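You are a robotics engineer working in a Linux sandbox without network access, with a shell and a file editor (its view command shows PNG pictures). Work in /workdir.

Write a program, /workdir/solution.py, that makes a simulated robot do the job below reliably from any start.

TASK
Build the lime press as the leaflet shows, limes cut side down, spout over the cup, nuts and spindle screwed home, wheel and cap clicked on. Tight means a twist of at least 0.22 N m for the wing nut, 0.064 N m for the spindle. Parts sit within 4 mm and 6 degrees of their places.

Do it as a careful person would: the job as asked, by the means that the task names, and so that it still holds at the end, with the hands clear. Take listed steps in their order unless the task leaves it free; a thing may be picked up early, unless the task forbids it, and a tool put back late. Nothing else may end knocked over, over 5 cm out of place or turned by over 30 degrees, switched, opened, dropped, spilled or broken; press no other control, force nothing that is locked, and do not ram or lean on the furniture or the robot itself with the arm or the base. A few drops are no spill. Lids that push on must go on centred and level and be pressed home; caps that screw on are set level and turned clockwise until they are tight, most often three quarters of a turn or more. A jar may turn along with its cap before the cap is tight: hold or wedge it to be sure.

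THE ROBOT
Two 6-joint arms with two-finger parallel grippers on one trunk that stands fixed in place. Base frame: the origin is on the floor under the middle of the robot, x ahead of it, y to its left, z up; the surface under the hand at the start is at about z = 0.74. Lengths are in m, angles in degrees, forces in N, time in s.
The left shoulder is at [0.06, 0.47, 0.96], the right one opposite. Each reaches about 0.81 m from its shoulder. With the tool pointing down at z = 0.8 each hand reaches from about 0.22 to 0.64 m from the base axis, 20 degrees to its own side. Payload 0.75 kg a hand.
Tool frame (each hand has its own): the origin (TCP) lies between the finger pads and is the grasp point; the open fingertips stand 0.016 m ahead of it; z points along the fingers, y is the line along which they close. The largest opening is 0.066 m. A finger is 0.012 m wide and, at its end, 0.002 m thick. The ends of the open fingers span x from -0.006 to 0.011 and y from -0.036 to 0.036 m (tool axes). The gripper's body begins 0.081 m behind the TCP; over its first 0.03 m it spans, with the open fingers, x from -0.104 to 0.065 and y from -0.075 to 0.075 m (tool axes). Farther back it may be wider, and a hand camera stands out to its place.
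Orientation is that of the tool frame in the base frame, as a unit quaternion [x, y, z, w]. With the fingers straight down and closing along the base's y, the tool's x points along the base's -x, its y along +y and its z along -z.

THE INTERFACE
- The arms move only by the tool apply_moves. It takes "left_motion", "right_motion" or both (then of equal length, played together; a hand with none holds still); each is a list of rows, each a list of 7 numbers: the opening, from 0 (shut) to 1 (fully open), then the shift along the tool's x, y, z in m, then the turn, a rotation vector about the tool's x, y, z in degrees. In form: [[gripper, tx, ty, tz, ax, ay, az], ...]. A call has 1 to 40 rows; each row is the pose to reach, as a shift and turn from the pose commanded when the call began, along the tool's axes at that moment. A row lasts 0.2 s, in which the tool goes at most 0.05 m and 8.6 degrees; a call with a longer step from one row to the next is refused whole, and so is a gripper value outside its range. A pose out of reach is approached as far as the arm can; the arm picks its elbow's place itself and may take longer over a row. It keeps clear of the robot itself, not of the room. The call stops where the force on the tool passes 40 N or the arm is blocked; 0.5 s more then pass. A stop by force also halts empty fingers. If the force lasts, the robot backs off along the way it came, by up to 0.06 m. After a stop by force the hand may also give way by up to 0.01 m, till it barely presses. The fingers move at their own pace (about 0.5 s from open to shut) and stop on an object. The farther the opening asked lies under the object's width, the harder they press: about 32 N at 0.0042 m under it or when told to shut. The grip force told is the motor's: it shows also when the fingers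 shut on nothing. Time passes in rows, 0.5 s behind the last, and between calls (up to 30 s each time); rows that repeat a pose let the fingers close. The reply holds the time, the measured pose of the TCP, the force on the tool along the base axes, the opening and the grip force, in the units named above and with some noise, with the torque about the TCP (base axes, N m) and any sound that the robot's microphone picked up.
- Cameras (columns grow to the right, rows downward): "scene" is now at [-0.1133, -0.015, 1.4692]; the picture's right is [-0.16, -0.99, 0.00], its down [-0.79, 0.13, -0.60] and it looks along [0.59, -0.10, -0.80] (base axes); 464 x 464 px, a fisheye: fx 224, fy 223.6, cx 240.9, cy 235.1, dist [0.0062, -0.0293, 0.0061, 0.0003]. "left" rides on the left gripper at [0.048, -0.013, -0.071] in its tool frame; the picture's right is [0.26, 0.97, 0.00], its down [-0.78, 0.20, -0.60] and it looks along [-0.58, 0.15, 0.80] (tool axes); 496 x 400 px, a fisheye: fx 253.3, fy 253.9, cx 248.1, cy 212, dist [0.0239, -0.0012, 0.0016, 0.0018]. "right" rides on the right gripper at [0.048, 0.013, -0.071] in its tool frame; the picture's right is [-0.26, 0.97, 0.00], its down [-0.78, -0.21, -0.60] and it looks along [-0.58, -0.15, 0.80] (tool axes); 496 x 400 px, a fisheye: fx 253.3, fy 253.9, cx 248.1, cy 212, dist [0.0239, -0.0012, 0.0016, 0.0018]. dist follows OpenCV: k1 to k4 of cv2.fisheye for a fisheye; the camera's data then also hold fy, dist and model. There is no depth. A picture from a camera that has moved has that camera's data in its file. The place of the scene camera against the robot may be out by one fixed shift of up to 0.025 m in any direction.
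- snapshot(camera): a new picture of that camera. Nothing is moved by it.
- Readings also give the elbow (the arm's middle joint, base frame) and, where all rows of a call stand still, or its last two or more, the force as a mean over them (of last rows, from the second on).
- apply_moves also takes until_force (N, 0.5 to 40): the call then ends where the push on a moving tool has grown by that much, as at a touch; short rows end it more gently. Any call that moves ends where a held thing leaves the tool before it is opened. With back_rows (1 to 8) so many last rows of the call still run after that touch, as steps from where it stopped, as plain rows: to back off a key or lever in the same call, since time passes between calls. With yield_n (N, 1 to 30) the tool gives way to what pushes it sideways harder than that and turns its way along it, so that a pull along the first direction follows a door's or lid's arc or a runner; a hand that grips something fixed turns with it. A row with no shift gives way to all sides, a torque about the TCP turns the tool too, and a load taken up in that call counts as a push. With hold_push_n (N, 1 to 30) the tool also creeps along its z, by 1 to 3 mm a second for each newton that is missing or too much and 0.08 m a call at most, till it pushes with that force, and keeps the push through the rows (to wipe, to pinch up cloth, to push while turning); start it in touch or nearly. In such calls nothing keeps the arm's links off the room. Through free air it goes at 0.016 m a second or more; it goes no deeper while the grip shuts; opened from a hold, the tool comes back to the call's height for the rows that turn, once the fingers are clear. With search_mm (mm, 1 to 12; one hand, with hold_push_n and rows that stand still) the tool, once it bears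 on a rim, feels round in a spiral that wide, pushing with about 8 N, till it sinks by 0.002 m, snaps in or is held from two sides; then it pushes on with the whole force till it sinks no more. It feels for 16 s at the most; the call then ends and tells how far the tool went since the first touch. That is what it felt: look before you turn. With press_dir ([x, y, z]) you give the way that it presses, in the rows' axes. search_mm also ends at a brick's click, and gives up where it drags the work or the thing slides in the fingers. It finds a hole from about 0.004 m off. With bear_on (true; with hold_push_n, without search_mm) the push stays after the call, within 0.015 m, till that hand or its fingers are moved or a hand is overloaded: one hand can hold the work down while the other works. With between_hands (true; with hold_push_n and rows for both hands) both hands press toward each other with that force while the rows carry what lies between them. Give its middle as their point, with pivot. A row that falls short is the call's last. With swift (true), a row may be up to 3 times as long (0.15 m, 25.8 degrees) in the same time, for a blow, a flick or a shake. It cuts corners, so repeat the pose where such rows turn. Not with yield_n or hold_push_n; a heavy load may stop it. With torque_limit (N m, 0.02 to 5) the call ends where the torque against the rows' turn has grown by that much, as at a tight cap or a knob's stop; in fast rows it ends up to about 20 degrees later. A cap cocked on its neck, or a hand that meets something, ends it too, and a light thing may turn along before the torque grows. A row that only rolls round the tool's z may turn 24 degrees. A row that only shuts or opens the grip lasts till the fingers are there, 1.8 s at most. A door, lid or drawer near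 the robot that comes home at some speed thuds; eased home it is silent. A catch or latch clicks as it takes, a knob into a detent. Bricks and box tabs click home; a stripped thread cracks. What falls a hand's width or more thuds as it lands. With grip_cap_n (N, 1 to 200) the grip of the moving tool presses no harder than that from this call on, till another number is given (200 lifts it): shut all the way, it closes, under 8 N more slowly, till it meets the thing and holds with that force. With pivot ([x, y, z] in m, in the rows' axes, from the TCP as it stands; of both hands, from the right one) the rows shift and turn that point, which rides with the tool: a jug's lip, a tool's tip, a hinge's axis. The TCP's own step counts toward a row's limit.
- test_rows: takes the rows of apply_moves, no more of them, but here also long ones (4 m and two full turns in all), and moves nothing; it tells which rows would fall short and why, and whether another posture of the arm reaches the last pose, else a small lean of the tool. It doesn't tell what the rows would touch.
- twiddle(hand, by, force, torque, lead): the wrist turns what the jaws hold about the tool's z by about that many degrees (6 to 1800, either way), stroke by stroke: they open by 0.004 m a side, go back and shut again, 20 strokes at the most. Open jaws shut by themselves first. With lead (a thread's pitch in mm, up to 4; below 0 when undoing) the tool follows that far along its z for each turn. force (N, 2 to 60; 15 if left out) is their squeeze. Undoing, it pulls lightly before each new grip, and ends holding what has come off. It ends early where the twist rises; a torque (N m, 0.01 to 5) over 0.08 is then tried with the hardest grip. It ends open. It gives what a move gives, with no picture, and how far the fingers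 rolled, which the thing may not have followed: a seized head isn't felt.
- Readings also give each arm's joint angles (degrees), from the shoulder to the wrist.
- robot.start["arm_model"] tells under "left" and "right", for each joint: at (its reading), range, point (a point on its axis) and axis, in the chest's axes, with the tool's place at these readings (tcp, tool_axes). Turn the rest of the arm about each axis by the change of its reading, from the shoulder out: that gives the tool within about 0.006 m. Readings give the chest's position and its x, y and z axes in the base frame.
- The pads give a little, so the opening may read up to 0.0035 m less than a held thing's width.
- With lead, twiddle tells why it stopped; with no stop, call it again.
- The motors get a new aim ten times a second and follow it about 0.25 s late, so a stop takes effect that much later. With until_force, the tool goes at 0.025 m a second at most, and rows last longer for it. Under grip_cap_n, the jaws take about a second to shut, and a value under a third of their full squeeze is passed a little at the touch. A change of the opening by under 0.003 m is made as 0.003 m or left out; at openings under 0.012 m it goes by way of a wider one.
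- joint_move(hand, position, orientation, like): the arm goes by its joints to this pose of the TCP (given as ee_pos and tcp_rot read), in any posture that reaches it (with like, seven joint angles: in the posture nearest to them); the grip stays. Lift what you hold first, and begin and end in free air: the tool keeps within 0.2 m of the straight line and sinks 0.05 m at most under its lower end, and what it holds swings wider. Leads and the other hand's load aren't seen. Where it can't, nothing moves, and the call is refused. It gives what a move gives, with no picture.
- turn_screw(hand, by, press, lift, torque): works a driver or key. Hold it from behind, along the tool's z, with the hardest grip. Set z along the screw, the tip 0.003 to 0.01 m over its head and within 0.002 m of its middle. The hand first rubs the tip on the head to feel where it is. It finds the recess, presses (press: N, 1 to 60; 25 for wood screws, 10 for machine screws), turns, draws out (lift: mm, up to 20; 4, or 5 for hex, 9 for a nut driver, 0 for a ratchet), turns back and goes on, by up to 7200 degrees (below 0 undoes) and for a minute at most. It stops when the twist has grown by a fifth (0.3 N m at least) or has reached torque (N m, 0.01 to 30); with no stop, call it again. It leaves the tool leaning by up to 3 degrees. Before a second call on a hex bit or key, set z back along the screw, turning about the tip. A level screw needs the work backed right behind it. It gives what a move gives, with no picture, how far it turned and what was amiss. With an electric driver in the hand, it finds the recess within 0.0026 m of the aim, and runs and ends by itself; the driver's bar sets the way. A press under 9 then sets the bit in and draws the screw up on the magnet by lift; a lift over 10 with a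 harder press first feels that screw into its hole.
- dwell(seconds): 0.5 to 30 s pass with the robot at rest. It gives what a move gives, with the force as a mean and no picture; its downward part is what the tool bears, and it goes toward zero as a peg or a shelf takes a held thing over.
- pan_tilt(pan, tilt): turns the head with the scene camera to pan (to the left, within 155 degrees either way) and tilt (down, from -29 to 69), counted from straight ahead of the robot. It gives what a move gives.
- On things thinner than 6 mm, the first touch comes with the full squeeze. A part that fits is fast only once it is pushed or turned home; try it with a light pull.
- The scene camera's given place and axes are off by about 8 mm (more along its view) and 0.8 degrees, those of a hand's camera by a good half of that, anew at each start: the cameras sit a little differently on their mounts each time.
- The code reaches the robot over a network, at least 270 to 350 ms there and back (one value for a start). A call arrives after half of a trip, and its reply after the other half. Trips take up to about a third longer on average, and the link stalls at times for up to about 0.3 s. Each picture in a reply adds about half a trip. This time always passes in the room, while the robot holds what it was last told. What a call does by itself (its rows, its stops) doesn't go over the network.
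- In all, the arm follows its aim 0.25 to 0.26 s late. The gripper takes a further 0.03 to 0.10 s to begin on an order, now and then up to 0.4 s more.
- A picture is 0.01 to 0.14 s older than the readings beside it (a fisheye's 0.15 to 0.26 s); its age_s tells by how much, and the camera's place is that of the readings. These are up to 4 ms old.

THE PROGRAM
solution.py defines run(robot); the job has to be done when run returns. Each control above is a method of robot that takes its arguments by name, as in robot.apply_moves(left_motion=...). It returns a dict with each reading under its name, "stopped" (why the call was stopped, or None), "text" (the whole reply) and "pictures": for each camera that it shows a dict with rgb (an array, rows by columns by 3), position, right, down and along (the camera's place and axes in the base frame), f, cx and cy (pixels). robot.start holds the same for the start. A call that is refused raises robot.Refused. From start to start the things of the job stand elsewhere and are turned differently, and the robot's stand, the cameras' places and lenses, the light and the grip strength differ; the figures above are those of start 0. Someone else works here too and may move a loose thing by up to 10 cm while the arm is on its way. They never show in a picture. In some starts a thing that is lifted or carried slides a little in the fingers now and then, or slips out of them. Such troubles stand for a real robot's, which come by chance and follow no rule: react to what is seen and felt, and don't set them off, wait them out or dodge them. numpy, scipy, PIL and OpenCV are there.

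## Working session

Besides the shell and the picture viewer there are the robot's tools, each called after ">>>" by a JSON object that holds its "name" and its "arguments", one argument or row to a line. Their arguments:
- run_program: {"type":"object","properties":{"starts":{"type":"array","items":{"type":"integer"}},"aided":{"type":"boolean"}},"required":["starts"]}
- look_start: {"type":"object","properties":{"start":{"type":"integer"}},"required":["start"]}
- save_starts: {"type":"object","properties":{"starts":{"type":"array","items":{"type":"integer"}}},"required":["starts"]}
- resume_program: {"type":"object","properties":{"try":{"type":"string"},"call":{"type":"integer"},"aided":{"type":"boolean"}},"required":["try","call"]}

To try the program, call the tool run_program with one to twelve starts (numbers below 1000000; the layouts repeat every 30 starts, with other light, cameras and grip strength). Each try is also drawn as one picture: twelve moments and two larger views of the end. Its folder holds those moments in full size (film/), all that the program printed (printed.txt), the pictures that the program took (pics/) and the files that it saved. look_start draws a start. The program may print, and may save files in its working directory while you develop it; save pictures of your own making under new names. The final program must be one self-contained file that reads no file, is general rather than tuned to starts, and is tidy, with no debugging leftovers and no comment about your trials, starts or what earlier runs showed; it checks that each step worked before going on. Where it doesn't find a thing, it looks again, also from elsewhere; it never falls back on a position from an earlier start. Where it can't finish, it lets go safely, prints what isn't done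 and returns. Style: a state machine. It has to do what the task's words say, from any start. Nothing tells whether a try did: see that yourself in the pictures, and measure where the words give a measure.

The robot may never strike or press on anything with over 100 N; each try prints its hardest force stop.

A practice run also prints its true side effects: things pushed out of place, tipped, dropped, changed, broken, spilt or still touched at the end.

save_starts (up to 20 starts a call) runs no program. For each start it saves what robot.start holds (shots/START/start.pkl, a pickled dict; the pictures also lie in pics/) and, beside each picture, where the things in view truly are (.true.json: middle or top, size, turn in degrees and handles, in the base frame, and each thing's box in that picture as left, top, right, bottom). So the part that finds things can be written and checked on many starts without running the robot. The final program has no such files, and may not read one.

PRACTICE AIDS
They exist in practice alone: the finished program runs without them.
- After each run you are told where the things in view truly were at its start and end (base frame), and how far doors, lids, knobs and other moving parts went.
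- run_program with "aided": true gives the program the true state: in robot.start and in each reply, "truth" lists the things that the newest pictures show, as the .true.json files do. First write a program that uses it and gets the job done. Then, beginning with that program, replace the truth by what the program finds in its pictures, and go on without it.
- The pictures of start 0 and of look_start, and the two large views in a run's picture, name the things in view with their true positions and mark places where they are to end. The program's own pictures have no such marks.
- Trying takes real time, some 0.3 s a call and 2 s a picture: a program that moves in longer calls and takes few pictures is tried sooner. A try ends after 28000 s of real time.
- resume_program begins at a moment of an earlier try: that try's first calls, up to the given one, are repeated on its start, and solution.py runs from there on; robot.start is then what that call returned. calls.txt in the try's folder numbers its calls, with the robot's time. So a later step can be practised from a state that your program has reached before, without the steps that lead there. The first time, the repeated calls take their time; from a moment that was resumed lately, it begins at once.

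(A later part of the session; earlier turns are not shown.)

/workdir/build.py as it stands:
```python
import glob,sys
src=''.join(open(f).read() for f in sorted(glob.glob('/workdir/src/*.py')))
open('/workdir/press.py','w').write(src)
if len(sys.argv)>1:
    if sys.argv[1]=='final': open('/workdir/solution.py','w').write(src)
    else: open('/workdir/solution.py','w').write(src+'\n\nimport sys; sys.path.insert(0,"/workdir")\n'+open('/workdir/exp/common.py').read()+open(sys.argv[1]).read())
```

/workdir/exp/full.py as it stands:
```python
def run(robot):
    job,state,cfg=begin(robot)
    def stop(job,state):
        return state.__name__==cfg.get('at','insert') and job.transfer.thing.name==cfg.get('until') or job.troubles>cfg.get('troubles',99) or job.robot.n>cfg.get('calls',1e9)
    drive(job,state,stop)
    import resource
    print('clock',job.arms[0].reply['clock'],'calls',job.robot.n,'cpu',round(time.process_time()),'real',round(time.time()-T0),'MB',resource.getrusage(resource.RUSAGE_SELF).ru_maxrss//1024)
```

```bash
cd /workdir && ls && wc -l src/* && cat cfg.sh && ls runs | tail -8
```

```text
__pycache__
ba.py
build.py
calall.py
cam.py
cfg.sh
ck.py
crops.py
det.py
detall.sh
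dev.py
dry.py
dry2.py
ed.py
exp
fing.py
fit1.py
fitview.py
fv2.py
lagdata.py
mock.py
mon.sh
mont.py
mos.py
off.py
par.sh
param.py
pf.py
pics
press.py
prof.py
runs
shots
showdet.py
solution.py
src
start0
tmp
tr.py
up.py
   132 src/00_head.py
   225 src/10_arm.py
   115 src/15_shapes.py
    91 src/16_parts.py
   136 src/20_view.py
   118 src/30_calib.py
   127 src/40_fit.py
   252 src/50_find.py
   160 src/55_grasps.py
   362 src/60_plan.py
   267 src/70_cell.py
   593 src/80_job.py
  2578 total
echo "$1" > /workdir/tmp/cfg.json; cd /workdir && python3 build.py ${2:-exp/full.py}
044_start88
045_start57
045_start60
045_start63
045_start78
045_start79
045_start88
mock
```

```bash
cd /workdir && cat src/80_job.py
```

```text
# ---------------------------------------------------------------- the job, as a state machine

SURVEY = [(0.30, 0.40, 0.96, 0, 0, 0), (0.45, 0.43, 0.87, 35, 0, -20), (0.54, 0.40, 0.96, 0, 12, 0),
          (0.42, 0.36, 0.90, -95, 0, 0), (0.47, 0.24, 1.0, -15, 8, 0), (0.36, 0.27, 0.99, -30, -15, 20),
          (0.30, 0.12, 1.0, -20, 0, 0), (0.36, 0.04, 1.02, -50, 25, 0)]
EVERYTHING = [name for name in KINDS for _ in range(COUNTS.get(name, 1))]
AROUND = np.array([(1, 0, 0), (0, 1, 0), (-0.6, 0, 0), (0, -1, 0)]) * 0.13
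HOPS = np.array([(0, 0), (0, 0), (1, 0), (-1, 0), (0, 1), (0, -1), (2, 0), (-2, 0),
                 (1, 1), (-1, -1), (1, -1), (-1, 1)]) * 0.9 * MM
WEIGHTS = {"lime": (0.8, 0.8, 0), "plate": (0.55, 0.55, 1), "pan": (0.6, 0.6, 1)}
MOST_TROUBLES, MOST_TRIES, MOST_NUDGES = 30, 5, 4


class Job(Cell):
    """Each state does one step, checks it and returns the next state."""

    def __init__(self, robot):
        super().__init__(robot)
        self.views, self.leads, self.transfer, self.way = [], [], None, None
        self.lost, self.rejected, self.suspect, self.pan_in_doubt, self.sure = None, None, None, False, SURE
        self.troubles, self.nudges, self.tries, self.mishaps, self.doubts = 0, 0, Counter(), Counter(), []

    def run(self):
        state = self.survey
        while state:
            state = self.step(state)

    def step(self, state):
        try:
            return state()
        except (Failed, self.robot.Refused, ValueError, IndexError) as trouble:
            print(f"{state.__name__}: {trouble}")
            self.note(trouble, state)
        if self.troubles < MOST_TROUBLES + 4:
            return self.recover
        return self.report if state in (self.abandon, self.finish) else self.abandon

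    def note(self, trouble, state):
        """Draws the lessons from a step that failed."""
        self.troubles += 5 if state == self.recover else 1
        self.pan_in_doubt = self.pan_in_doubt or bool(self.transfer and self.transfer.seat)
        if self.transfer:
            self.mishaps[self.transfer.arm, self.transfer.grasp] += 1
        if isinstance(trouble, Lost) and not trouble.thing.seat:
            self.forget(trouble.thing)
        if isinstance(trouble, Blocked):
            trouble.arm.snags.append(trouble.arm.tool)
            self.suspect = np.array([*trouble.arm.tool[:2, 3], TABLE])
        elif state == self.choose:
            self.forget_snags()

    def forget_snags(self):
        for arm in self.arms:
            arm.snags.clear()

    def recover(self):
        """Gets the hands clear after trouble and puts down what is still held."""
        for arm in self.arms:
            if arm.grip == 0 and not self.held:
                arm.set_opening(arm.opening + 2 * TIGHT_GAP)
            if arm.tool[2, 3] < TABLE + 0.26:
                self.lift(arm, 0.03)
        if not self.held:
            return self.choose
        terrain = self.terrain()
        staging = staging_frames(self.held, self.arms, terrain.maps[0] > 0, self.area)
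        self.transfer = plan_put_down(self.transfer, terrain, staging)
        return self.put_down

    def abandon(self):
        """Lowers what is still held until it bears on something and lets go of it there."""
        if self.held:
            self.bear_down(self.transfer.arm, 0.35, step=8 * MM)
            self.let_go(self.transfer.arm, TIGHT_GAP, 0.05)
        return self.finish

    def review(self):
        """Looks whether the loose things round a place where a hand was blocked still lie where they did."""
        spot, self.suspect = self.suspect, None
        near = [thing for thing in self.loose() if length((thing.middle - spot)[:2]) < 0.2]
        views = self.look_at(spot, 0.28) if near else []
        for thing in near if views else []:
            if judge(replace(thing), views, self.besides(thing)) < SURE and self.inspect(thing) < SEEN:
                self.forget(thing)
        return self.choose

    def loose(self):
        return [thing for thing in self.things if not thing.seat and thing.name not in (*FIXTURES, "base")]

    def forget(self, thing):
        """Notes where to look for a thing that is gone: at its place, around there, and all over the table."""
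        self.things.remove(thing)
        if thing.points[:, 2].min() > support_under(thing, self.things) + 0.012:
            thing.kind.reckon_with_falls()
        self.lost, self.rejected, self.sure = thing, None, SURE
        spot = thing.middle - max(self.terrain().gaps(thing.middle), 0) * Z
        self.leads = [[spot, spot], np.array([*spot[:2], TABLE]) + AROUND, self.all_over()]

    def all_over(self):
        (x0, y0), (_, y1) = self.area
        return [np.array([x, y, TABLE]) for y in np.linspace(y0 + 0.05, y1 - 0.1, 6) for x in (x0 + 0.07, x0 + 0.28)]

    def search(self):
        """Takes new pictures of the next places where missing things may be; each time a fainter fit will do."""
        self.views, self.sure = [], max(self.sure - 0.025, DOUBTFUL + 0.01)
        for spot in self.leads.pop(0):
            self.views += self.look_at(spot, 0.22, 1, [view.frame[:3, 2] for view in self.views[-1:]])
        return self.locate

    def missing(self):
        names = list(EVERYTHING)
        for thing in self.things:
            names.remove(thing.name)
        return names

    def survey(self):
        """Looks the table over with both hand cameras and calibrates the arms by these pictures."""
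        for arm in self.arms:
            arm.jump(arm.solve(parking(arm)))
        self.views = []
        for arm in self.arms:
            for x, y, z, yaw, lean, roll in SURVEY:
                if z > 0.98 > arm.tool[2, 3]:
                    self.go(arm, shifted(arm.tool, 0.08 * Z), 0.02, rest=0)
                axes = pointing_down(yaw * arm.sign * DEG, lean * DEG, roll * arm.sign * DEG)
                self.go(arm, pose((x, y * arm.sign, z), axes), 0.03, rest=3)
                self.views.append(arm.look())
            self.go(arm, parking(arm), 0.03)
        calibrate(self.arms, self.views)
        self.area[0, 0] = table_edge(self.views)
        return self.locate

    def locate(self):
        """Finds what is missing in the latest views and takes a close look at what is doubtful."""
        if self.lost and self.views:
            self.find_again(self.lost)
        found = find(self.missing(), self.views, self.things, self.area[0, 0]) if self.views else []
        first = not self.things
        self.things += found
        if first and found:
            sideways = np.concatenate([thing.points[:, 1] for thing in found])
            self.area = np.array([[self.area[0, 0], sideways.min()], [0.76, sideways.max() + 0.17]])
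            self.leads = [self.all_over()]
        for thing in found:
            if thing.score < 0.3 and thing.name not in (*FIXTURES, "base") and self.inspect(thing) < self.sure:
                self.things.remove(thing)
        for thing in self.things:
            if thing.seat and "base" in [thing.name for thing in found]:
                thing.frame = thing.seat.on(self.base)
        return self.choose

    def find_again(self, thing):
        """Looks for a lost thing where it was last and in its seat."""
        self.lost, seat = None, self.next_seat()
        rivals = [((explore if thing.kind.small else judge)(thing, self.views, self.things), thing)]
        if seat and seat.name == thing.name and self.named("base"):
            seated = Thing(thing.name, seat.on(self.base))
            rivals.append((judge(seated, self.views, self.things), seated))
        score, best = max(rivals, key=lambda rival: rival[0])
        if score > self.sure:
            self.things.append(best)

    def next_seat(self):
        return next((seat for seat in SEATS if not any(thing.seat is seat for thing in self.things)), None)

    def barred(self):
        return any(bar.seat for bar in self.named("crossbar"))

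    def choose(self):
        """Decides on the next step."""
        self.transfer = None
        if self.pan_in_doubt and not self.barred():
            for pan in self.named("pan"):
                pan.seat = None
        seat, self.pan_in_doubt = self.next_seat(), False
        if seat is None or self.troubles > MOST_TROUBLES or self.tries[seat] >= MOST_TRIES:
            return self.finish
        for thing in self.named(seat.name) if self.named("base") else []:
            if not thing.seat and (state := self.finish_seating(thing, seat)):
                return state
        if self.suspect is not None:
            return self.review
        if self.leads and set(self.missing()) - set(FIXTURES):
            return self.search
        loose = [thing for thing in self.named(seat.name) if not thing.seat]
        if not loose or not self.named("base"):
            self.tries[seat] += 2
            self.leads = [self.all_over()]
            return self.search
        if self.nudges and seat.name in ("lime", "sleeve", "spindle"):
            return self.centre
        if seat is SEATS[0] and (state := self.clear_site()):
            return state
        return self.plan(min(loose, key=lambda thing: length(seat.offset(thing, self.base))), seat)

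    def clear_site(self):
        """The next step, if one is left, of those that come before building: the base is brought within reach, and
        parts that are in its way, or that the growing press would cut off from the arms, are moved."""
        base, arms = self.base, self.arms
        for thing in self.loose():
            settle(thing, self.things)
        if self.way is None and not np.isfinite(base_awkwardness(base.frame, arms[0])):
            self.way = plan_drag(base, self.things, arms, self.area)
        for thing in self.loose():
            later = terrain_in_turn(thing.name, base.frame if self.way is None else self.way[-1], self.things, arms)
            cut_off = self.tries[thing.name] < MOST_TRIES and not can_take(thing, arms, later)
            in_the_way = self.way is not None and swept(self.way, thing.points).any()
            if in_the_way or cut_off and can_take(thing, arms, self.terrain(thing)):
                self.tries[thing.name] += 1
                return self.plan(thing, next(seat for seat in SEATS if seat.name == thing.name), later)
        return None if self.way is None else self.drag

    def finish_seating(self, thing, seat):
        """The state that goes on with a thing that is already about in its seat, if there is one."""
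        offset = seat.offset(thing, self.base)
        if length(offset[:2]) > 5 or thing.frame[2, 2] < 0.96:
            return None
        if thing.name in THREADS and -5 < offset[2] < seat.entry:
            state = self.regrip
        elif abs(offset[2]) < 4 and thing is not self.rejected:
            state = self.check
        elif abs(offset[2]) < 3 and thing.name == "pan" and thing.frame[:3, 0] @ self.base.frame[:3, 0] > 0.5:
            state = self.turn_pan
        else:
            return None
        self.tries[seat] += state != self.check
        self.transfer = Transfer(self.arms[0], thing, seat)
        return state

    def plan(self, thing, seat, later=None):
        """Plans a thing's next transfer: toward its seat, or to where it can wait to be taken in a later terrain."""
        if thing.name == "pan":
            self.sight_spout(thing)
        settle(thing, self.things)
        terrain = self.terrain(thing)
        taken = (terrain.maps[0] > 0) | (self.way is not None and swept_cells(self.way))
        staging = staging_frames(thing, self.arms, taken, self.area)
        if later:
            staging = staging[within_reach(thing.name, staging, self.arms, later)]
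        self.transfer = plan_transfer(thing, seat, self.base, self.arms, terrain, staging, self.mishaps, not later)
        return self.pick

    def drag(self):
        """Slides the base by its two rods to where the left arm reaches all of it from above."""
        way, self.way, base = self.way, None, self.base
        _, holds = rod_holds(way, self.arms, self.terrain(base))
        if holds is None:
            raise Failed("the rods can't be reached")
        tools = []
        for arm, hold in zip(self.arms, holds):
            arm.grip = 0.5
            self.travel(arm, shifted(base.frame @ hold, 0.05 * Z), alone=arm is self.arms[0])
            self.track_press([arm.look()], freedom(8, 3, 0.7, 2))
            tools.append(base.frame @ hold)
        for arm, tool in zip(self.arms, tools):
            self.ease(arm, tool, (8, 0), 1.5 * MM)
            arm.shut()
        stopped = any(abs(arm.opening - 7.6 * MM) > 3 * MM for arm in self.arms)
        steps = slide(way[0], way[-1], 30) @ inverse(way[0])
        steps = np.array([steps[0]] * 4 + [*steps] + [steps[-1]] * 3)
        steps[1:-1, 2, 3] += np.minimum(0.005 * np.minimum(np.arange(1, 36), np.arange(35, 0, -1) * 2), 0.018)
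        stopped = stopped or move_both(self.arms, [steps @ tool for tool in tools])
        if not stopped:
            base.frame = way[-1]
        for arm in self.arms:
            arm.set_opening(0.03)
        for arm in self.arms:
            self.lift(arm, 0.05, rest=2)
        self.track_press([self.arms[0].look()], freedom(8, 3, 0.7, 3))
        self.park(self.arms[1])
        return self.choose

    def pick(self):
        self.grip()
        self.lift(self.transfer.arm, 0.025, 0.008)
        return self.insert if self.transfer.seat else self.put_down

    def approach(self, shift=np.zeros(3)):
        """Looks at the thing from two places and sets the open fingers about it; gives the hand's pose."""
        arm, thing, grasp = self.transfer.arm, self.transfer.thing, self.transfer.grasp
        hold, planned = self.transfer.start_turn @ grasp.tool, thing.frame
        tool = shifted(planned @ hold, shift)
        up = (Z - tool[2, 1] * tool[:3, 1]) / (1 - tool[2, 1] ** 2)
        over = (thing.points[:, 2].max() - carry(tool, FINGER_END * MM * Z)[2] + 0.01) * up
        terrain, q = self.terrain(thing), arm.solve(tool)[None]
        gap = max(np.linspace(TIGHT_GAP, FINGER_GAP, 4), key=lambda gap: min(
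            gap, (terrain.room(arm, q, hand_points(opening_for(grasp, gap)))[0] + 2) * MM))
        spin, aloft, fits = (0.3, 0.08, 1) if thing.name == "pan" else (8, 0, 2)
        spreads = [freedom(8, 2, 0.5, spin), freedom(8, 4, 8, spin)][:fits]
        arm.grip, arm.snapped = 1.0, False
        self.travel(arm, self.beside(arm, shifted(tool, over), 0.015, aloft))
        views = [arm.look()]
        if refit(thing, views, self.things, *spreads, resting=True) < SEEN:
            thing.frame = planned
        arm.grip = opening_for(grasp, gap) / FULL_OPENING
        self.go(arm, shifted(tool, over + (thing.frame - planned)[:3, 3] * [1, 1, 0]), rest=3, level_first=True)
        views.append(arm.look())
        spreads = [freedom(3, 2.5, 0.5, spin), freedom(4, 4, 6, spin)][:fits]
        if refit(thing, views, self.things, *spreads, resting=True) < SEEN:
            thing.frame = planned
< truncated lines 303-308 >
...l, [4], 1.3 * MM, 0.004, up)
        self.touch(arm, tool)
        if length((arm.tool - tool)[:3, 3]) > (6.5 + 2 * self.mishaps[arm, grasp]) * MM:
            raise Blocked(arm, f"doesn't get round the {thing.name}")
        return tool

    def grip(self):
        arm, thing, grasp = self.transfer.arm, self.transfer.thing, self.transfer.grasp
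        self.approach()
        before = arm.tool
        arm.shut(grasp.squeeze)
        if not grasp.holds(arm, 7 * MM if thing.name == "lime" else 4 * MM):
            raise Lost(thing, "isn't gripped")
        self.in_hand = inverse(before) @ thing.frame @ self.transfer.start_turn
        self.in_hand[1, 3] -= carry(self.in_hand, carry(grasp.tool, (PAD_MIDDLE * MM, 0, 0.01)))[1]
        self.held, self.gripped, self.rejected, thing.seat = thing, self.in_hand, None, None

    def let_go(self, arm, gap, rise):
        """Opens the fingers a little and draws the hand straight up."""
        thing, self.held = self.held, None
        thing.frame = arm.tool @ self.in_hand
        arm.set_opening(min(max(arm.opening, self.transfer.grasp.width) + 2 * gap, FULL_OPENING))
        self.go(arm, shifted(arm.tool, rise * Z), 0.01, rest=3)

    def put_down(self):
        """Sets the held thing on a free place of the table."""
        arm, thing = self.transfer.arm, self.held
        spin = rotation_vector((self.transfer.grasp.tool @ self.in_hand)[:3, :3])[2]
        goal = self.transfer.goal @ pose(axes=turn(Z, spin))
        self.travel(arm, shifted(goal @ inverse(self.in_hand), 0.025 * Z))
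        self.look_past_held(arm)
        tool = goal @ inverse(self.in_hand)
        self.ease(arm, tool, [6], 3 * MM, 0.005)
        self.touch(arm, shifted(tool, -1.5 * MM * Z))
        self.let_go(arm, TIGHT_GAP, 0.04)
        thing.frame = goal
        if refit(thing, [arm.look()], self.things, freedom(5, 2, 2, 12), resting=True) < SEEN:
            raise Lost(thing)
        return self.choose

    def aim_at_seat(self, views, spread):
        """The frame that the held thing is to get, by fresh fits of the press and of the part it goes into."""
        seat = self.transfer.seat
        self.track_press(views, spread)
        goal = seat.on(self.base) @ self.transfer.end_turn
        for guide in self.named(seat.guide):
            home, top = guide.seat.on(self.base), guide.kind.corners[:, 2].max() * Z
            start = guide.frame = pose(carry(guide.frame, top), swung(guide.frame[:3, :3], home[:3, 2])) @ pose(-top)
            if refit(guide, views, self.besides(self.held), freedom(1.5, 0.7, 0.3, 0.3)) < SURE:
                guide.frame = start
            goal[:2, 3] += (carry(guide.frame, top) - carry(home, top))[:2]
        return goal

    def insert(self):
        """Brings the held thing over its seat, lines it up by sight and lowers it in."""
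        arm, thing, seat = self.transfer.arm, self.held, self.transfer.seat

        def tool(height, shift=np.zeros(3)):
            return goal @ pose(height * MM * Z) @ inverse(self.in_hand) @ pose(shift)

        self.tries[seat] += 1
        goal = seat.on(self.base) @ self.transfer.end_turn
        self.travel(arm, self.beside(arm, tool(seat.entry + 10), 0.018))
        views = [self.look_past_held(arm)]
        goal = self.aim_at_seat(views, freedom(8, 4, 0.7, 2))
        probe = max(seat.release, seat.entry - 5)
        inside = seat.release + 2 if thing.name in THREADS else (seat.entry + probe) / 2
        for count, hop in enumerate(HOPS):
            shift = np.array([*hop, 0])
            self.go(arm, tool(seat.entry + 9), 0.008, rest=3, level_first=count == 0)
            views = [views[0], self.look_past_held(arm)]
            goal = self.aim_at_seat(views, freedom(1.5, 1.5, 0.4, 0.5))
            self.ease(arm, tool(seat.entry, shift), (5.5, 2.5), seat.play * 0.55 * MM)
            home = tool(seat.release - 1, shift)
            self.touch(arm, tool(probe - 1, shift))
            if thing.name in THREADS:
                self.bear_down(arm, probe * MM)
            if self.height_over(goal, arm) < inside * MM or arm.snapped:
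                break
        else:
            raise Failed(f"the {thing.name} doesn't go in")
        if thing.name in THREADS:
            askew = self.in_hand @ GRASPS[thing.name][0].tool
            in_line = length(askew[:3, 3]) < 3.5 * MM and angle_between(askew[:3, 2], Z) < 6 * DEG
            return self.screw if in_line else self.regrip
        if probe > seat.release:
            self.work_down(arm, home)
        if thing.name in PUSH_FITS:
            return self.click
        self.let_go(arm, RELEASE_GAP if thing.name == "lime" else TIGHT_GAP, (seat.entry - seat.release + 25) * MM)
        return self.check

    def height_over(self, goal, arm):
        """How high the held thing is over a frame, counting what it has given way in the fingers on the way down."""
        thing, was, score = self.held, self.in_hand, self.held.score
        self.look_past_held(arm)
        if thing.score < min(0.55 * score, SEEN):
            raise Failed(f"the {thing.name} has shifted in the fingers")
        feet = thing.kind.corners[thing.kind.corners[:, 2] < 1.5 * MM]
        before, after = inverse(goal) @ arm.tool @ np.array([was, self.in_hand])
        return before[2, 3] + max((carry(after, feet) - carry(before, feet))[:, 2].max() - 1 * MM, 0)

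    def turn_pan(self):
        """Takes the seated pan by its spout and swings that over the cup."""
        arm, pan, seat = self.transfer.arm, self.transfer.thing, self.transfer.seat
        costs, _ = grasp_costs(arm, "spout", slide(pan.frame, seat.on(self.base), 3), self.terrain(pan))
        self.transfer.grasp = GRASPS["spout"][costs.max(0).argmin()]
        self.grip()
        self.held, goal = None, pose(pan.frame[:3, 3], self.base.frame[:3, :3])
        self.move(arm, arm.solve(slide(pan.frame, goal, 15) @ inverse(self.in_hand)), rest=2, free=False)
        self.held = pan
        self.let_go(arm, TIGHT_GAP, 0.05)
        return self.check

    def centre(self):
        """Looks whether the ring or the plate, which lie loose, has crept off the press's axis. Under the crossbar
        only the ring can be reached, and it takes the plate along."""
        arm, self.nudges = self.arms[0], self.nudges - 1
        views = self.look_at(carry(self.base.frame, 0.12 * Z), 0.16)
        self.track_press(views, freedom(3, 2, 0.5, 1))
        ways = {}
        for thing in [thing for name in NUDGES for thing in self.named(name) if thing.seat]:
            before = thing.frame
            if refit(thing, views, self.things, freedom(4, 1, 0.5, 0.3), resting=True) < SURE:
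                thing.frame = before
            ways[thing] = (thing.seat.on(self.base) - thing.frame)[:3, 3] * [1, 1, 0]
        least = 1.6 * MM
        if self.barred() and length(ways.popitem()[1]) > 2.6 * MM:
            least = 1 * MM
        for thing, way in ways.items():
            hold, goal = NUDGES[thing.name], shifted(thing.frame, way)
            costs, turns = grasp_costs(arm, hold, goal[None], self.terrain(thing), FINGER_GAP, along=unit(way))
            best = costs[0].argmin()
            if length(way) > least and np.isfinite(costs[0, best]):
                self.transfer = Transfer(arm, thing, thing.seat, GRASPS[hold][best], symmetries(hold)[turns[0, best]])
                return self.nudge
        self.nudges = 0
        return self.choose

    def nudge(self):
        """Pushes a loose part onto the axis by closing the fingers, without a squeeze, where it should be."""
        arm, thing, seat, grasp = self.transfer.arm, self.transfer.thing, self.transfer.seat, self.transfer.grasp
        tool = self.approach((seat.on(self.base) - thing.frame)[:3, 3] * [1, 1, 0])
        self.ease(arm, tool, [0], 0.7 * MM)
        for gap in (0.5 * MM, FINGER_GAP):
            arm.set_opening(opening_for(grasp, gap))
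        self.lift(arm, 0.025)
        thing.frame[:2, 3] = seat.on(self.base)[:2, 3]
        return self.choose

    def click(self):
        """Pushes the held wheel or cap onto the spindle's pin until it snaps on."""
        arm, thing, seat = self.transfer.arm, self.held, self.transfer.seat
        self.bear_down(arm, 5 * MM, PUSH_FITS[thing.name], 3 * MM)
        arm.relax()
        if not arm.snapped:
            thing.frame = seat.on(self.base) @ pose(2 * MM * Z)
            score = refit(thing, [arm.look()], self.things, freedom(2, 4, 3, 1))
            if score < SURE or seat.offset(thing, self.base)[2] > 5:
                raise Failed(f"the {thing.name} doesn't go on")
            self.in_hand = inverse(arm.tool) @ thing.frame
        self.let_go(arm, TIGHT_GAP, 0.035)
        return self.check if arm.snapped else self.press

    def press(self):
        """Presses with the fingertips on a wheel or cap that the grip was too weak to push home."""
        arm, thing = self.transfer.arm, self.transfer.thing
        refit(thing, [arm.look()], self.things, freedom(2, 4, 2, 1))
        top = np.array([*thing.middle[:2], thing.points[:, 2].max()])
        tool = pose(top, swung(arm.tool[:3, :3], -Z)) @ pose(np.array([-PAD_MIDDLE, 0, -FINGER_END]) * MM)
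        arm.set_opening(13 * MM if thing.name == "wheel" else 0)
        self.ease(arm, tool, (14, 3), 0.7 * MM)
        self.bear_down(arm, 0.012, 34, 3 * MM)
        arm.relax()
        self.go(arm, shifted(arm.tool, 0.025 * Z))
        return self.check

    def regrip(self):
        """Takes hold, along its axis, of a part that stands in its thread."""
        arm, thing, seat = self.transfer.arm, self.transfer.thing, self.transfer.seat
        if self.held:
            self.let_go(arm, FINGER_GAP, 0.045)
        grasp, turns = GRASPS[thing.name][0], symmetries(thing.name)
        thing.frame[:3, :3] = swung(thing.frame[:3, :3], Z)
        rolls = arm.solve(thing.frame @ turns @ grasp.tool)[:, 5]
        self.transfer = Transfer(arm, thing, seat, grasp, turns[np.abs(rolls + 80 * DEG).argmin()])
        self.grip()
        return self.screw

    def screw(self):
        """Turns a nut or the spindle down its thread, stroke by stroke, until the twist tells that it is tight."""
        arm, thing, grasp = self.transfer.arm, self.transfer.thing, self.transfer.grasp
        thread, self.held, twists = THREADS[thing.name], None, 0
        for count in range(thread.strokes):
            resisted = self.stroke(max(thread.sweep / 2 - arm.wanted[5], 0), 14 * DEG, thread.tight)
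            if not grasp.holds(arm, 4 * MM):
                raise Lost(thing, "isn't gripped")
            if count == 0:
                thing.frame = arm.tool @ self.in_hand
            arm.grip = thread.opening / FULL_OPENING
            arm.roll(-np.pi * (arm.wanted[5] > 60 * DEG) if resisted else -thread.sweep, 23 * DEG)
            if resisted or count % 3 == 0:
                self.follow_thread(arm, thing, grasp)
            if resisted and self.stroke(70 * DEG, 2 * DEG, 1.5 * thread.tight):
                twists += 1
                if grasp.holds(arm, 1.4 * MM * twists):
                    arm.set_opening(thread.opening)
                    self.lift(arm, 0.03, rest=3)
                    return self.check
        raise Failed(f"the {thing.name} doesn't get tight")

    def stroke(self, angle, step, torque):
        """Shuts the fingers and turns a threaded part; tells whether the twist has grown by a torque."""
        arm, thing = self.transfer.arm, self.transfer.thing
        lead, start, arm.grip = THREADS[thing.name].pitch / (2 * np.pi), arm.motor[5], 0
        stopped = arm.roll(angle, step, lead * angle, torque_limit=torque)
        turned = arm.motor[5] - start
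        thing.frame = thing.frame @ pose(-lead * turned * Z, turn(Z, -turned))
        return bool(stopped)

    def follow_thread(self, arm, thing, grasp):
        """Looks how far a threaded part has got and sets the open fingers about it anew."""
        self.regain_aim(arm)
        views = [arm.look()]
        self.track_press(views, freedom(2, 1.5, 0.4, 0.5))
        thing.frame[:2, 3] = self.transfer.seat.on(self.base)[:2, 3]
        reckoned = thing.frame
        if refit(thing, views, self.things, freedom(1, 2, 0.5, 12), freedom(1, 6, 0.5, 20), resting=True) < SEEN:
            thing.frame = reckoned
        tools = thing.frame @ symmetries(thing.name) @ grasp.tool
        tool = tools[(tools[:, :3, 0] @ arm.tool[:3, 0]).argmax()]
        for _ in range(3):
            self.go(arm, pose(tool[:3, 3], swung(tool[:3, :3], -Z)), 0.002, rest=1)
            if length((arm.tool - tool)[:3, 3]) < 1.6 * MM:
                break
        arm.relax()

    def check(self):
        """Looks whether the thing sits in its seat."""
        arm, thing, seat = self.transfer.arm, self.transfer.thing, self.transfer.seat
        if thing.name == "pan":
            views = self.sight_spout(thing)
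        elif self.transfer.grasp is None:
            views = self.look_at(thing.middle, 0.16)
        else:
            arm.set_opening(FULL_OPENING)
            views = [arm.look()]
            self.travel(arm, self.beside(arm, arm.tool, 0.005))
            views.append(arm.look())
        self.track_press(views, freedom(3, 2, 0.5, 1))
        goal = seat.on(self.base) @ self.transfer.end_turn
        if thing.name in THREADS:
            goal[:3, :3] = swung(thing.frame[:3, :3], goal[:3, 2])
        spin, lift = 13 if thing.name == "nut" else 1, 1.2 if thing.name == "lime" else 6
        spreads = freedom(2, 1.2, 0.7, spin), freedom(5, lift, 6, 3)
        start = thing.frame = thing.frame if thing.name == "pan" else goal
        if refit(thing, views, self.things, *spreads, resting=True) < SEEN:
            thing.frame = start
            if refit(thing, self.look_at(thing.middle, 0.16), self.things, *spreads, resting=True) < SEEN:
                raise Lost(thing)
        off = inverse(goal) @ thing.frame
        miss = length(off[:3, 3] * WEIGHTS.get(thing.name, 1)) / (3 * MM)
        miss = max(miss, length(rotation_vector(off[:3, :3]) * [1, 1, thing.name != "nut"]) / (4 * DEG))
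        if thing.name in PUSH_FITS:
            miss = 0 if arm.snapped else max(miss, 1)
        if miss < 1 or miss < 2 and self.tries[seat] > 2:
            thing.seat, self.pan_in_doubt = seat, thing.name in ("sieve", "plate")
            self.forget_snags()
            self.nudges = MOST_NUDGES if thing.name in ("sieve", "plate", "nut") else self.nudges
            self.doubts += [f"the {thing.name} may not be quite home"] * bool(miss >= 1)
        else:
            self.rejected = thing
        return self.choose

    def finish(self):
        for arm in self.arms:
            self.park(arm)
        return self.report

    def report(self):
        undone = [seat.name for seat in SEATS if not any(thing.seat is seat for thing in self.things)]
        print(*([f"not done: {', '.join(undone)}"] if undone else ["the press is built"]), *self.doubts, sep="; ")


def run(robot):
    Job(robot).run()
```

```bash
cd /workdir && cat src/70_cell.py && sed -n 300,312p src/80_job.py
```

```text
# ---------------------------------------------------------------- the work cell: moving and looking

SIGHT = unit(np.array([-0.3, 0, 0.95]))
SEEN = 0.2


def levelled(thing, rests=(), within=26 * DEG):
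    """A thing's frame, turned about its middle into the nearest way to rest unless it is far from any."""
    rests = rests or thing.kind.rests + LYING_NUT * (thing.name == "nut")
    ups = (np.array(rests)[:, 2] @ symmetries(thing.name)[:, :3, :3]).reshape(-1, 3) @ thing.frame[:3, :3].T
    up = ups[ups[:, 2].argmax()]
    if angle_between(up, Z) > within:
        return thing.frame
    return pose(thing.middle, swing(up, Z) @ thing.frame[:3, :3]) @ pose(-thing.kind.middle)


def settle(thing, others):
    """Levels a thing that seems a little tilted, and raises it if it seems sunk into what it lies on."""
    thing.frame = levelled(thing)
    thing.frame = shifted(thing.frame, np.clip(support_under(thing, others) - thing.points[:, 2].min(), 0, 0.008) * Z)


def rocks(thing):
    """Whether a thing is a nut on its side, which may have rolled onto either wing."""
    return thing.name == "nut" and abs(thing.frame[2, 2]) < 0.5


def refit(thing, views, others, *spreads, resting=False):
    """Fits a thing anew to close views and gives the score. Of several spreads, a wider one has to fit clearly
    better; the first may take a thing to rest level. A round thing keeps its turn about its axis."""
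    near = neighbours(thing, others)
    if thing.name == "lime":
        spreads = [spread * [1, 1, 1, 0.02, 0.02, 0.02] for spread in spreads]
    trials = [(thing.frame, spread, 0.025 * index) for index, spread in enumerate(spreads)]
    if resting:
        starts = [levelled(thing) @ pose(axes=turn(Z, yaw * DEG)) for yaw in (0, 25, 50)[:1 + 2 * (thing.name == "nut")]]
        if rocks(thing):
            starts[1:] = [levelled(thing, [rest], np.pi) for rest in LYING_NUT]
        trials[:1] = [(start, spreads[0], 0.01 * (index > 0)) for index, start in enumerate(starts)]
    fits = [fit_pose(thing.kind, start, views, spread, near) for start, spread, _ in trials]
    frame, score = fits[np.argmax([fit[1] - trial[2] for fit, trial in zip(fits, trials)])]
    if len(symmetries(thing.name)) > 2:
        frame[:3, :3] = swung(thing.frame[:3, :3], frame[:3, 2])
    thing.frame = frame
    return score


def fit_press(press, views, loose, spread):
    """The frame and score of the base, the first of the press's things. The others, which have some play, only
    serve to find it and to tell a true fit from a chance one."""
    base, whole, fine = press[0], Group(press), freedom(1.2, 1, 0.2, 0.3)
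    trials = [(base.kind, base.frame, np.minimum(spread, freedom(2.5, 2, 0.4, 0.5)), loose + press[1:]),
              (whole, levelled(base), spread, loose)]
    if len(press) == 1:
        trials.append((whole, base.frame, freedom(20, 3, 0.7, 8), loose))
    starts = [fit_pose(shape, frame, views, room, blockers)[0] for shape, frame, room, blockers in trials]
    fits = [fit_pose(base.kind, start, views, fine, loose + whole.placed(start)[1:], ()) for start in starts]
    return max(fits, key=lambda fit: fit[1] + fit_pose(whole, fit[0], views, fine, loose, ())[1])


class Cell:
    """The arms and what is known of the things on the table."""

    def __init__(self, robot):
        self.robot = robot
        self.arms = [Arm(robot, "left"), Arm(robot, "right")]
        self.things, self.area = [], WORK_AREA.copy()
        self.held, self.in_hand, self.gripped = None, None, None

    def named(self, name):
        return [thing for thing in self.things if thing.name == name]

    @property
    def base(self):
        return self.named("base")[0]

    def besides(self, *things):
        return [thing for thing in self.things if thing not in things]

    def terrain(self, *without):
        return Terrain(self.besides(self.held, *without), self.arms)

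    def move(self, arm, path, rest=1, free=True):
        """Follows postures; a stop, an emptied hand or a touch in what should be free air is trouble."""
        width = arm.opening
        stopped = arm.follow(path, rest, free)
        if self.held and arm.grip == 0:
            self.held.frame = arm.tool @ self.in_hand
            if arm.opening < max(width - 6 * MM, 0.8 * MM):
                dropped, self.held = self.held, None
                raise Lost(dropped, "has slipped out of the fingers")
        if stopped:
            raise Blocked(arm, f"was stopped: {stopped}")
        if free and arm.force[2] > 1.6 * BEARING and (arm.tool - arm.tool_at(path[-1]))[2, 3] > 2 * MM:
            raise Blocked(arm)

    def go(self, arm, tool, step=0.015, rest=2, level_first=False):
        self.move(arm, arm.line(arm.tool, tool, step, level_first), rest=rest)
        if rest and length((arm.tool - tool)[:3, 3]) > 13 * MM:
            raise Blocked(arm)

    def ease(self, arm, tool, heights, within, step=0.002, up=Z):
        """Comes down through heights (mm) over a pose in small steps, each of which corrects the one before."""
        for height in heights:
            goal = shifted(tool, height * MM * up)
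            self.go(arm, goal, step, rest=1)
        for _ in range(4):
            if length((arm.tool - goal)[:2, 3]) < within or arm.force[2] > BEARING:
                break
            self.go(arm, goal, step, rest=1)

    def touch(self, arm, tool, step=0.002, rest=2):
        """Moves toward a pose that something may be in the way of."""
        self.move(arm, arm.line(arm.intended, tool, step), rest=rest, free=False)

    def work_down(self, arm, tool):
        """Lowers the held thing to a pose; where it catches on the way, it is circled there under a light push."""
        self.touch(arm, tool, 0.005)
        for radius in (2 * MM, 3.5 * MM):
            height, share = (arm.tool - tool)[2, 3], np.linspace(0, 1, 25)
            if height > 7 * MM:
                circling = turn(Z, 6 * np.pi * share) @ (radius * X) + np.outer(height + (1 - 6 * share) * MM, Z)
                self.move(arm, arm.solve(shifted(tool, circling)), free=False)
                self.touch(arm, tool, 0.005)

    def bear_down(self, arm, most, force=BEARING, step=2.5 * MM):
        """Lowers the hand in steps until it presses with a force, has sunk so far, or something has snapped on."""
        top = arm.tool
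        for depth in np.arange(step, most + force / STIFFNESS, step):
            if arm.force[2] > force or arm.snapped or (top - arm.tool)[2, 3] > most:
                break
            self.touch(arm, shifted(top, -depth * Z), step / 2, rest=1)

    def lift(self, arm, least, step=0.01, rest=0):
        """Draws the hand up until it and its load are above whatever lies under them."""
        gap = self.terrain().gaps(carry(arm.tool, self.load(arm)), 1).min()
        low, rise = arm.tool[2, 3], np.clip(0.008 - gap, least, 0.11)
        heights = np.linspace(low, low + rise, int(rise / step) + 2)[1:]
        self.move(arm, [raised(arm, arm.q, height) for height in heights], rest=rest)

    def load(self, arm):
        """Points of the hand and of what it holds, in the tool frame."""
        points = hand_points(arm.opening)
        if self.held and arm.grip == 0:
            surface = self.held.kind.points
            points = np.concatenate([points, carry(self.in_hand, surface[::len(surface) // 300 + 1])])
        return points

    @staticmethod
    def regain_aim(arm):
        """Makes the aim of an arm that was stopped known again, a little higher up."""
        if arm.adrift:
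            arm.jump(raised(arm, arm.q, arm.tool[2, 3] + 0.008))

    def travel(self, arm, tool, alone=True):
        """Takes an arm to a tool pose over everything in the way, the other arm being parked first."""
        if alone:
            self.park(self.arms[arm is self.arms[0]])
        self.regain_aim(arm)
        self.move(arm, route(arm, arm.q, arm.solve(tool), self.terrain(), self.load(arm)), rest=3)

    def park(self, arm):
        if length(arm.tool[:3, 3] - parking(arm)[:3, 3]) > 0.03:
            self.travel(arm, parking(arm), alone=False)

    def beside(self, arm, tool, rise, aloft=0):
        """A pose above a tool pose and to one side, for a second angle of view, with a free way across; where the
        arm can, it is higher by so much again."""
        sides = np.array([(0, 0.03, 0), (0, -0.03, 0), (0.025, 0, 0), (-0.025, 0, 0), (0, 0, 0)]) @ tool[:3, :3].T
        terrain, points, options = self.terrain(), np.concatenate([self.load(arm), hand_points(0)]), []
        for side, extra in itertools.product(sides * [1, 1, 0], (0, 0.02, 0.045, 0.08)):
            tools = shifted(tool, np.outer((1, 0.5, 0), side) + (rise + extra) * Z)
            q, cost = posture_cost(arm, tools, 0)
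            if np.isfinite(cost).all():
                cramped = 40 / (terrain.room(arm, q, points).min() + 1.001)
                options.append((cost[0] + cramped + 100 * abs(extra - aloft) + 130 * (0.03 - length(side)), tools[0]))
        return min(options, key=lambda option: option[0], default=(0, tool))[1]

    def look_at(self, point, distance, count=2, avoid=()):
        """Pictures of a point, from directions that differ from each other and from those to avoid."""
        axes = pointing_down(np.arange(0, 360, 20)[:, None] * DEG, np.array([-20, -5, 10, 25, 40]) * DEG)
        axes, terrain, options = axes.reshape(-1, 3, 3), self.terrain(), []
        hand = hand_points(FULL_OPENING) + 8 * MM * Z
        for arm, farther in itertools.product(self.arms, (0, 0.05, 0.1)):
            tools = pose(point - axes @ (SIGHT * (distance + farther) + arm.mount[:3, 3]), axes)
            q, cost = posture_cost(arm, tools, 0)
            able = np.flatnonzero(np.isfinite(cost))
            for index in able[terrain.room(arm, q[able], hand) == MARGINS[-1]]:
                line = point + np.linspace(0.015, distance + farther, 60)[:, None] * -(axes[index] @ SIGHT)
                options.append((cost[index] + 30 * farther + 4 * (terrain.gaps(line).min() < 0), arm, tools[index]))
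        views, rays = [], list(avoid)
        while options and len(views) < count:
            _, arm, tool = min(options, key=lambda option: option[0] + sum(
                8 * max(1 - angle_between(option[2][:3, :3] @ SIGHT, ray) / (40 * DEG), 0) for ray in rays))
            options = [option for option in options if option[1] is arm]
            arm.grip = 1.0
            self.travel(arm, tool)
            views.append(arm.look())
            rays.append(tool[:3, :3] @ SIGHT)
        return views

    def inspect(self, thing):
        """Finds from near by how a thing lies that is about at its known place, and gives the fit's score."""
        views = self.look_at(thing.middle, 0.13 + thing.kind.radius)
        if views:
            thing.score = judge(thing, views, self.things)
        if views and thing.score < SURE and thing.kind.small:
            thing.score = explore(thing, views, self.things)
        return thing.score

    def sight_spout(self, pan):
        """Finds from some way off how the pan lies and where its spout points."""
        views = self.look_at(carry(pan.frame, np.array([0.085, 0, 0.026])), 0.2)
        if refit(pan, views, self.things, freedom(4, 1.5, 0.5, 3), freedom(8, 6, 5, 3), resting=True) > SEEN:
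            aim_spout(pan, views, self.things)
        if refit(pan, views, self.things, freedom(1.5, 1, 0.5, 3)) < SEEN:
            raise Lost(pan)
        return views

    def track_press(self, views, spread):
        """Fits the base anew and takes what is built on it along; a held part may hide too much of it for that."""
        base, built = self.base, [thing for thing in self.things if thing.seat]
        frame, score = fit_press([base, *built], views, neighbours(base, self.besides(self.held, *built)), spread)
        if score > SEEN:
            for thing in built:
                thing.frame = frame @ inverse(base.frame) @ thing.frame
            base.frame = frame
        elif not built and not self.held:
            raise Lost(base)

    def look_past_held(self, arm):
        """A picture, by which it is fitted how the held thing lies in the hand."""
        thing, view = self.held, arm.look()
        thing.frame = view.tool @ self.gripped
        axes, lever = view.tool[:3, :3], thing.middle - carry(view.tool, np.array([PAD_MIDDLE, 0, 10]) * MM)
        about_pads = np.block([[axes, np.cross(axes.T, lever).T], [0 * axes, axes]]) * np.repeat([MM, DEG], 3)
        spreads = about_pads * (2.5, 1.2, 1.5, 2, 3, 2.5), about_pads * (7, 2, 7, 6, 20, 8)
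        thing.score = refit(thing, [view], [], *spreads)
        if thing.score > SEEN:
            self.in_hand = inverse(view.tool) @ thing.frame
            slide = self.in_hand @ inverse(self.gripped)
            if length(slide[:3, 3]) > 3.5 * MM or length(rotation_vector(slide[:3, :3])) > 5 * DEG:
                self.gripped = self.in_hand
        thing.frame = view.tool @ self.in_hand
        view.load = [Thing(thing.name, thing.frame)]
        return view


def parking(arm):
    return pose((0.3, 0.4 * arm.sign, 1.03), pointing_down())


def move_both(arms, paths):
    """Takes both arms along tool poses together."""
    rows = {}
    for arm, tools in zip(arms, paths):
        aims = arm.aims_for(arm.solve(np.array([*tools, tools[-1], tools[-1]])))
        rows[f"{arm.side}_motion"] = arm.rows(arm.tool_at(arm.aim), arm.tool_at(np.array(aims)))
        arm.aim = aims[-1]
    reply = arms[0].robot.apply_moves(**rows)
    for arm in arms:
        arm.take_reading(reply)
        if reply["stopped"]:
            arm.lose_aim()
    return reply["stopped"]
        spreads = [freedom(3, 2.5, 0.5, spin), freedom(4, 4, 6, spin)][:fits]
        if refit(thing, views, self.things, *spreads, resting=True) < SEEN:
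            thing.frame = planned
            raise Lost(thing)
        if angle_between(planned[2, :3], thing.frame[2, :3]) > 13 * DEG:
            raise Failed(f"the {thing.name} lies otherwise than it seemed")
        tool = shifted(thing.frame @ hold, shift - 1.2 * MM * rocks(thing) * Z)
        self.ease(arm, tool, [over[2] / MM - 4], max(gap - 2.5 * MM - length(shift), 1 * MM), 0.004, up)
        self.ease(arm, tool, [4], 1.3 * MM, 0.004, up)
        self.touch(arm, tool)
        if length((arm.tool - tool)[:3, 3]) > (6.5 + 2 * self.mishaps[arm, grasp]) * MM:
            raise Blocked(arm, f"doesn't get round the {thing.name}")
        return tool
```

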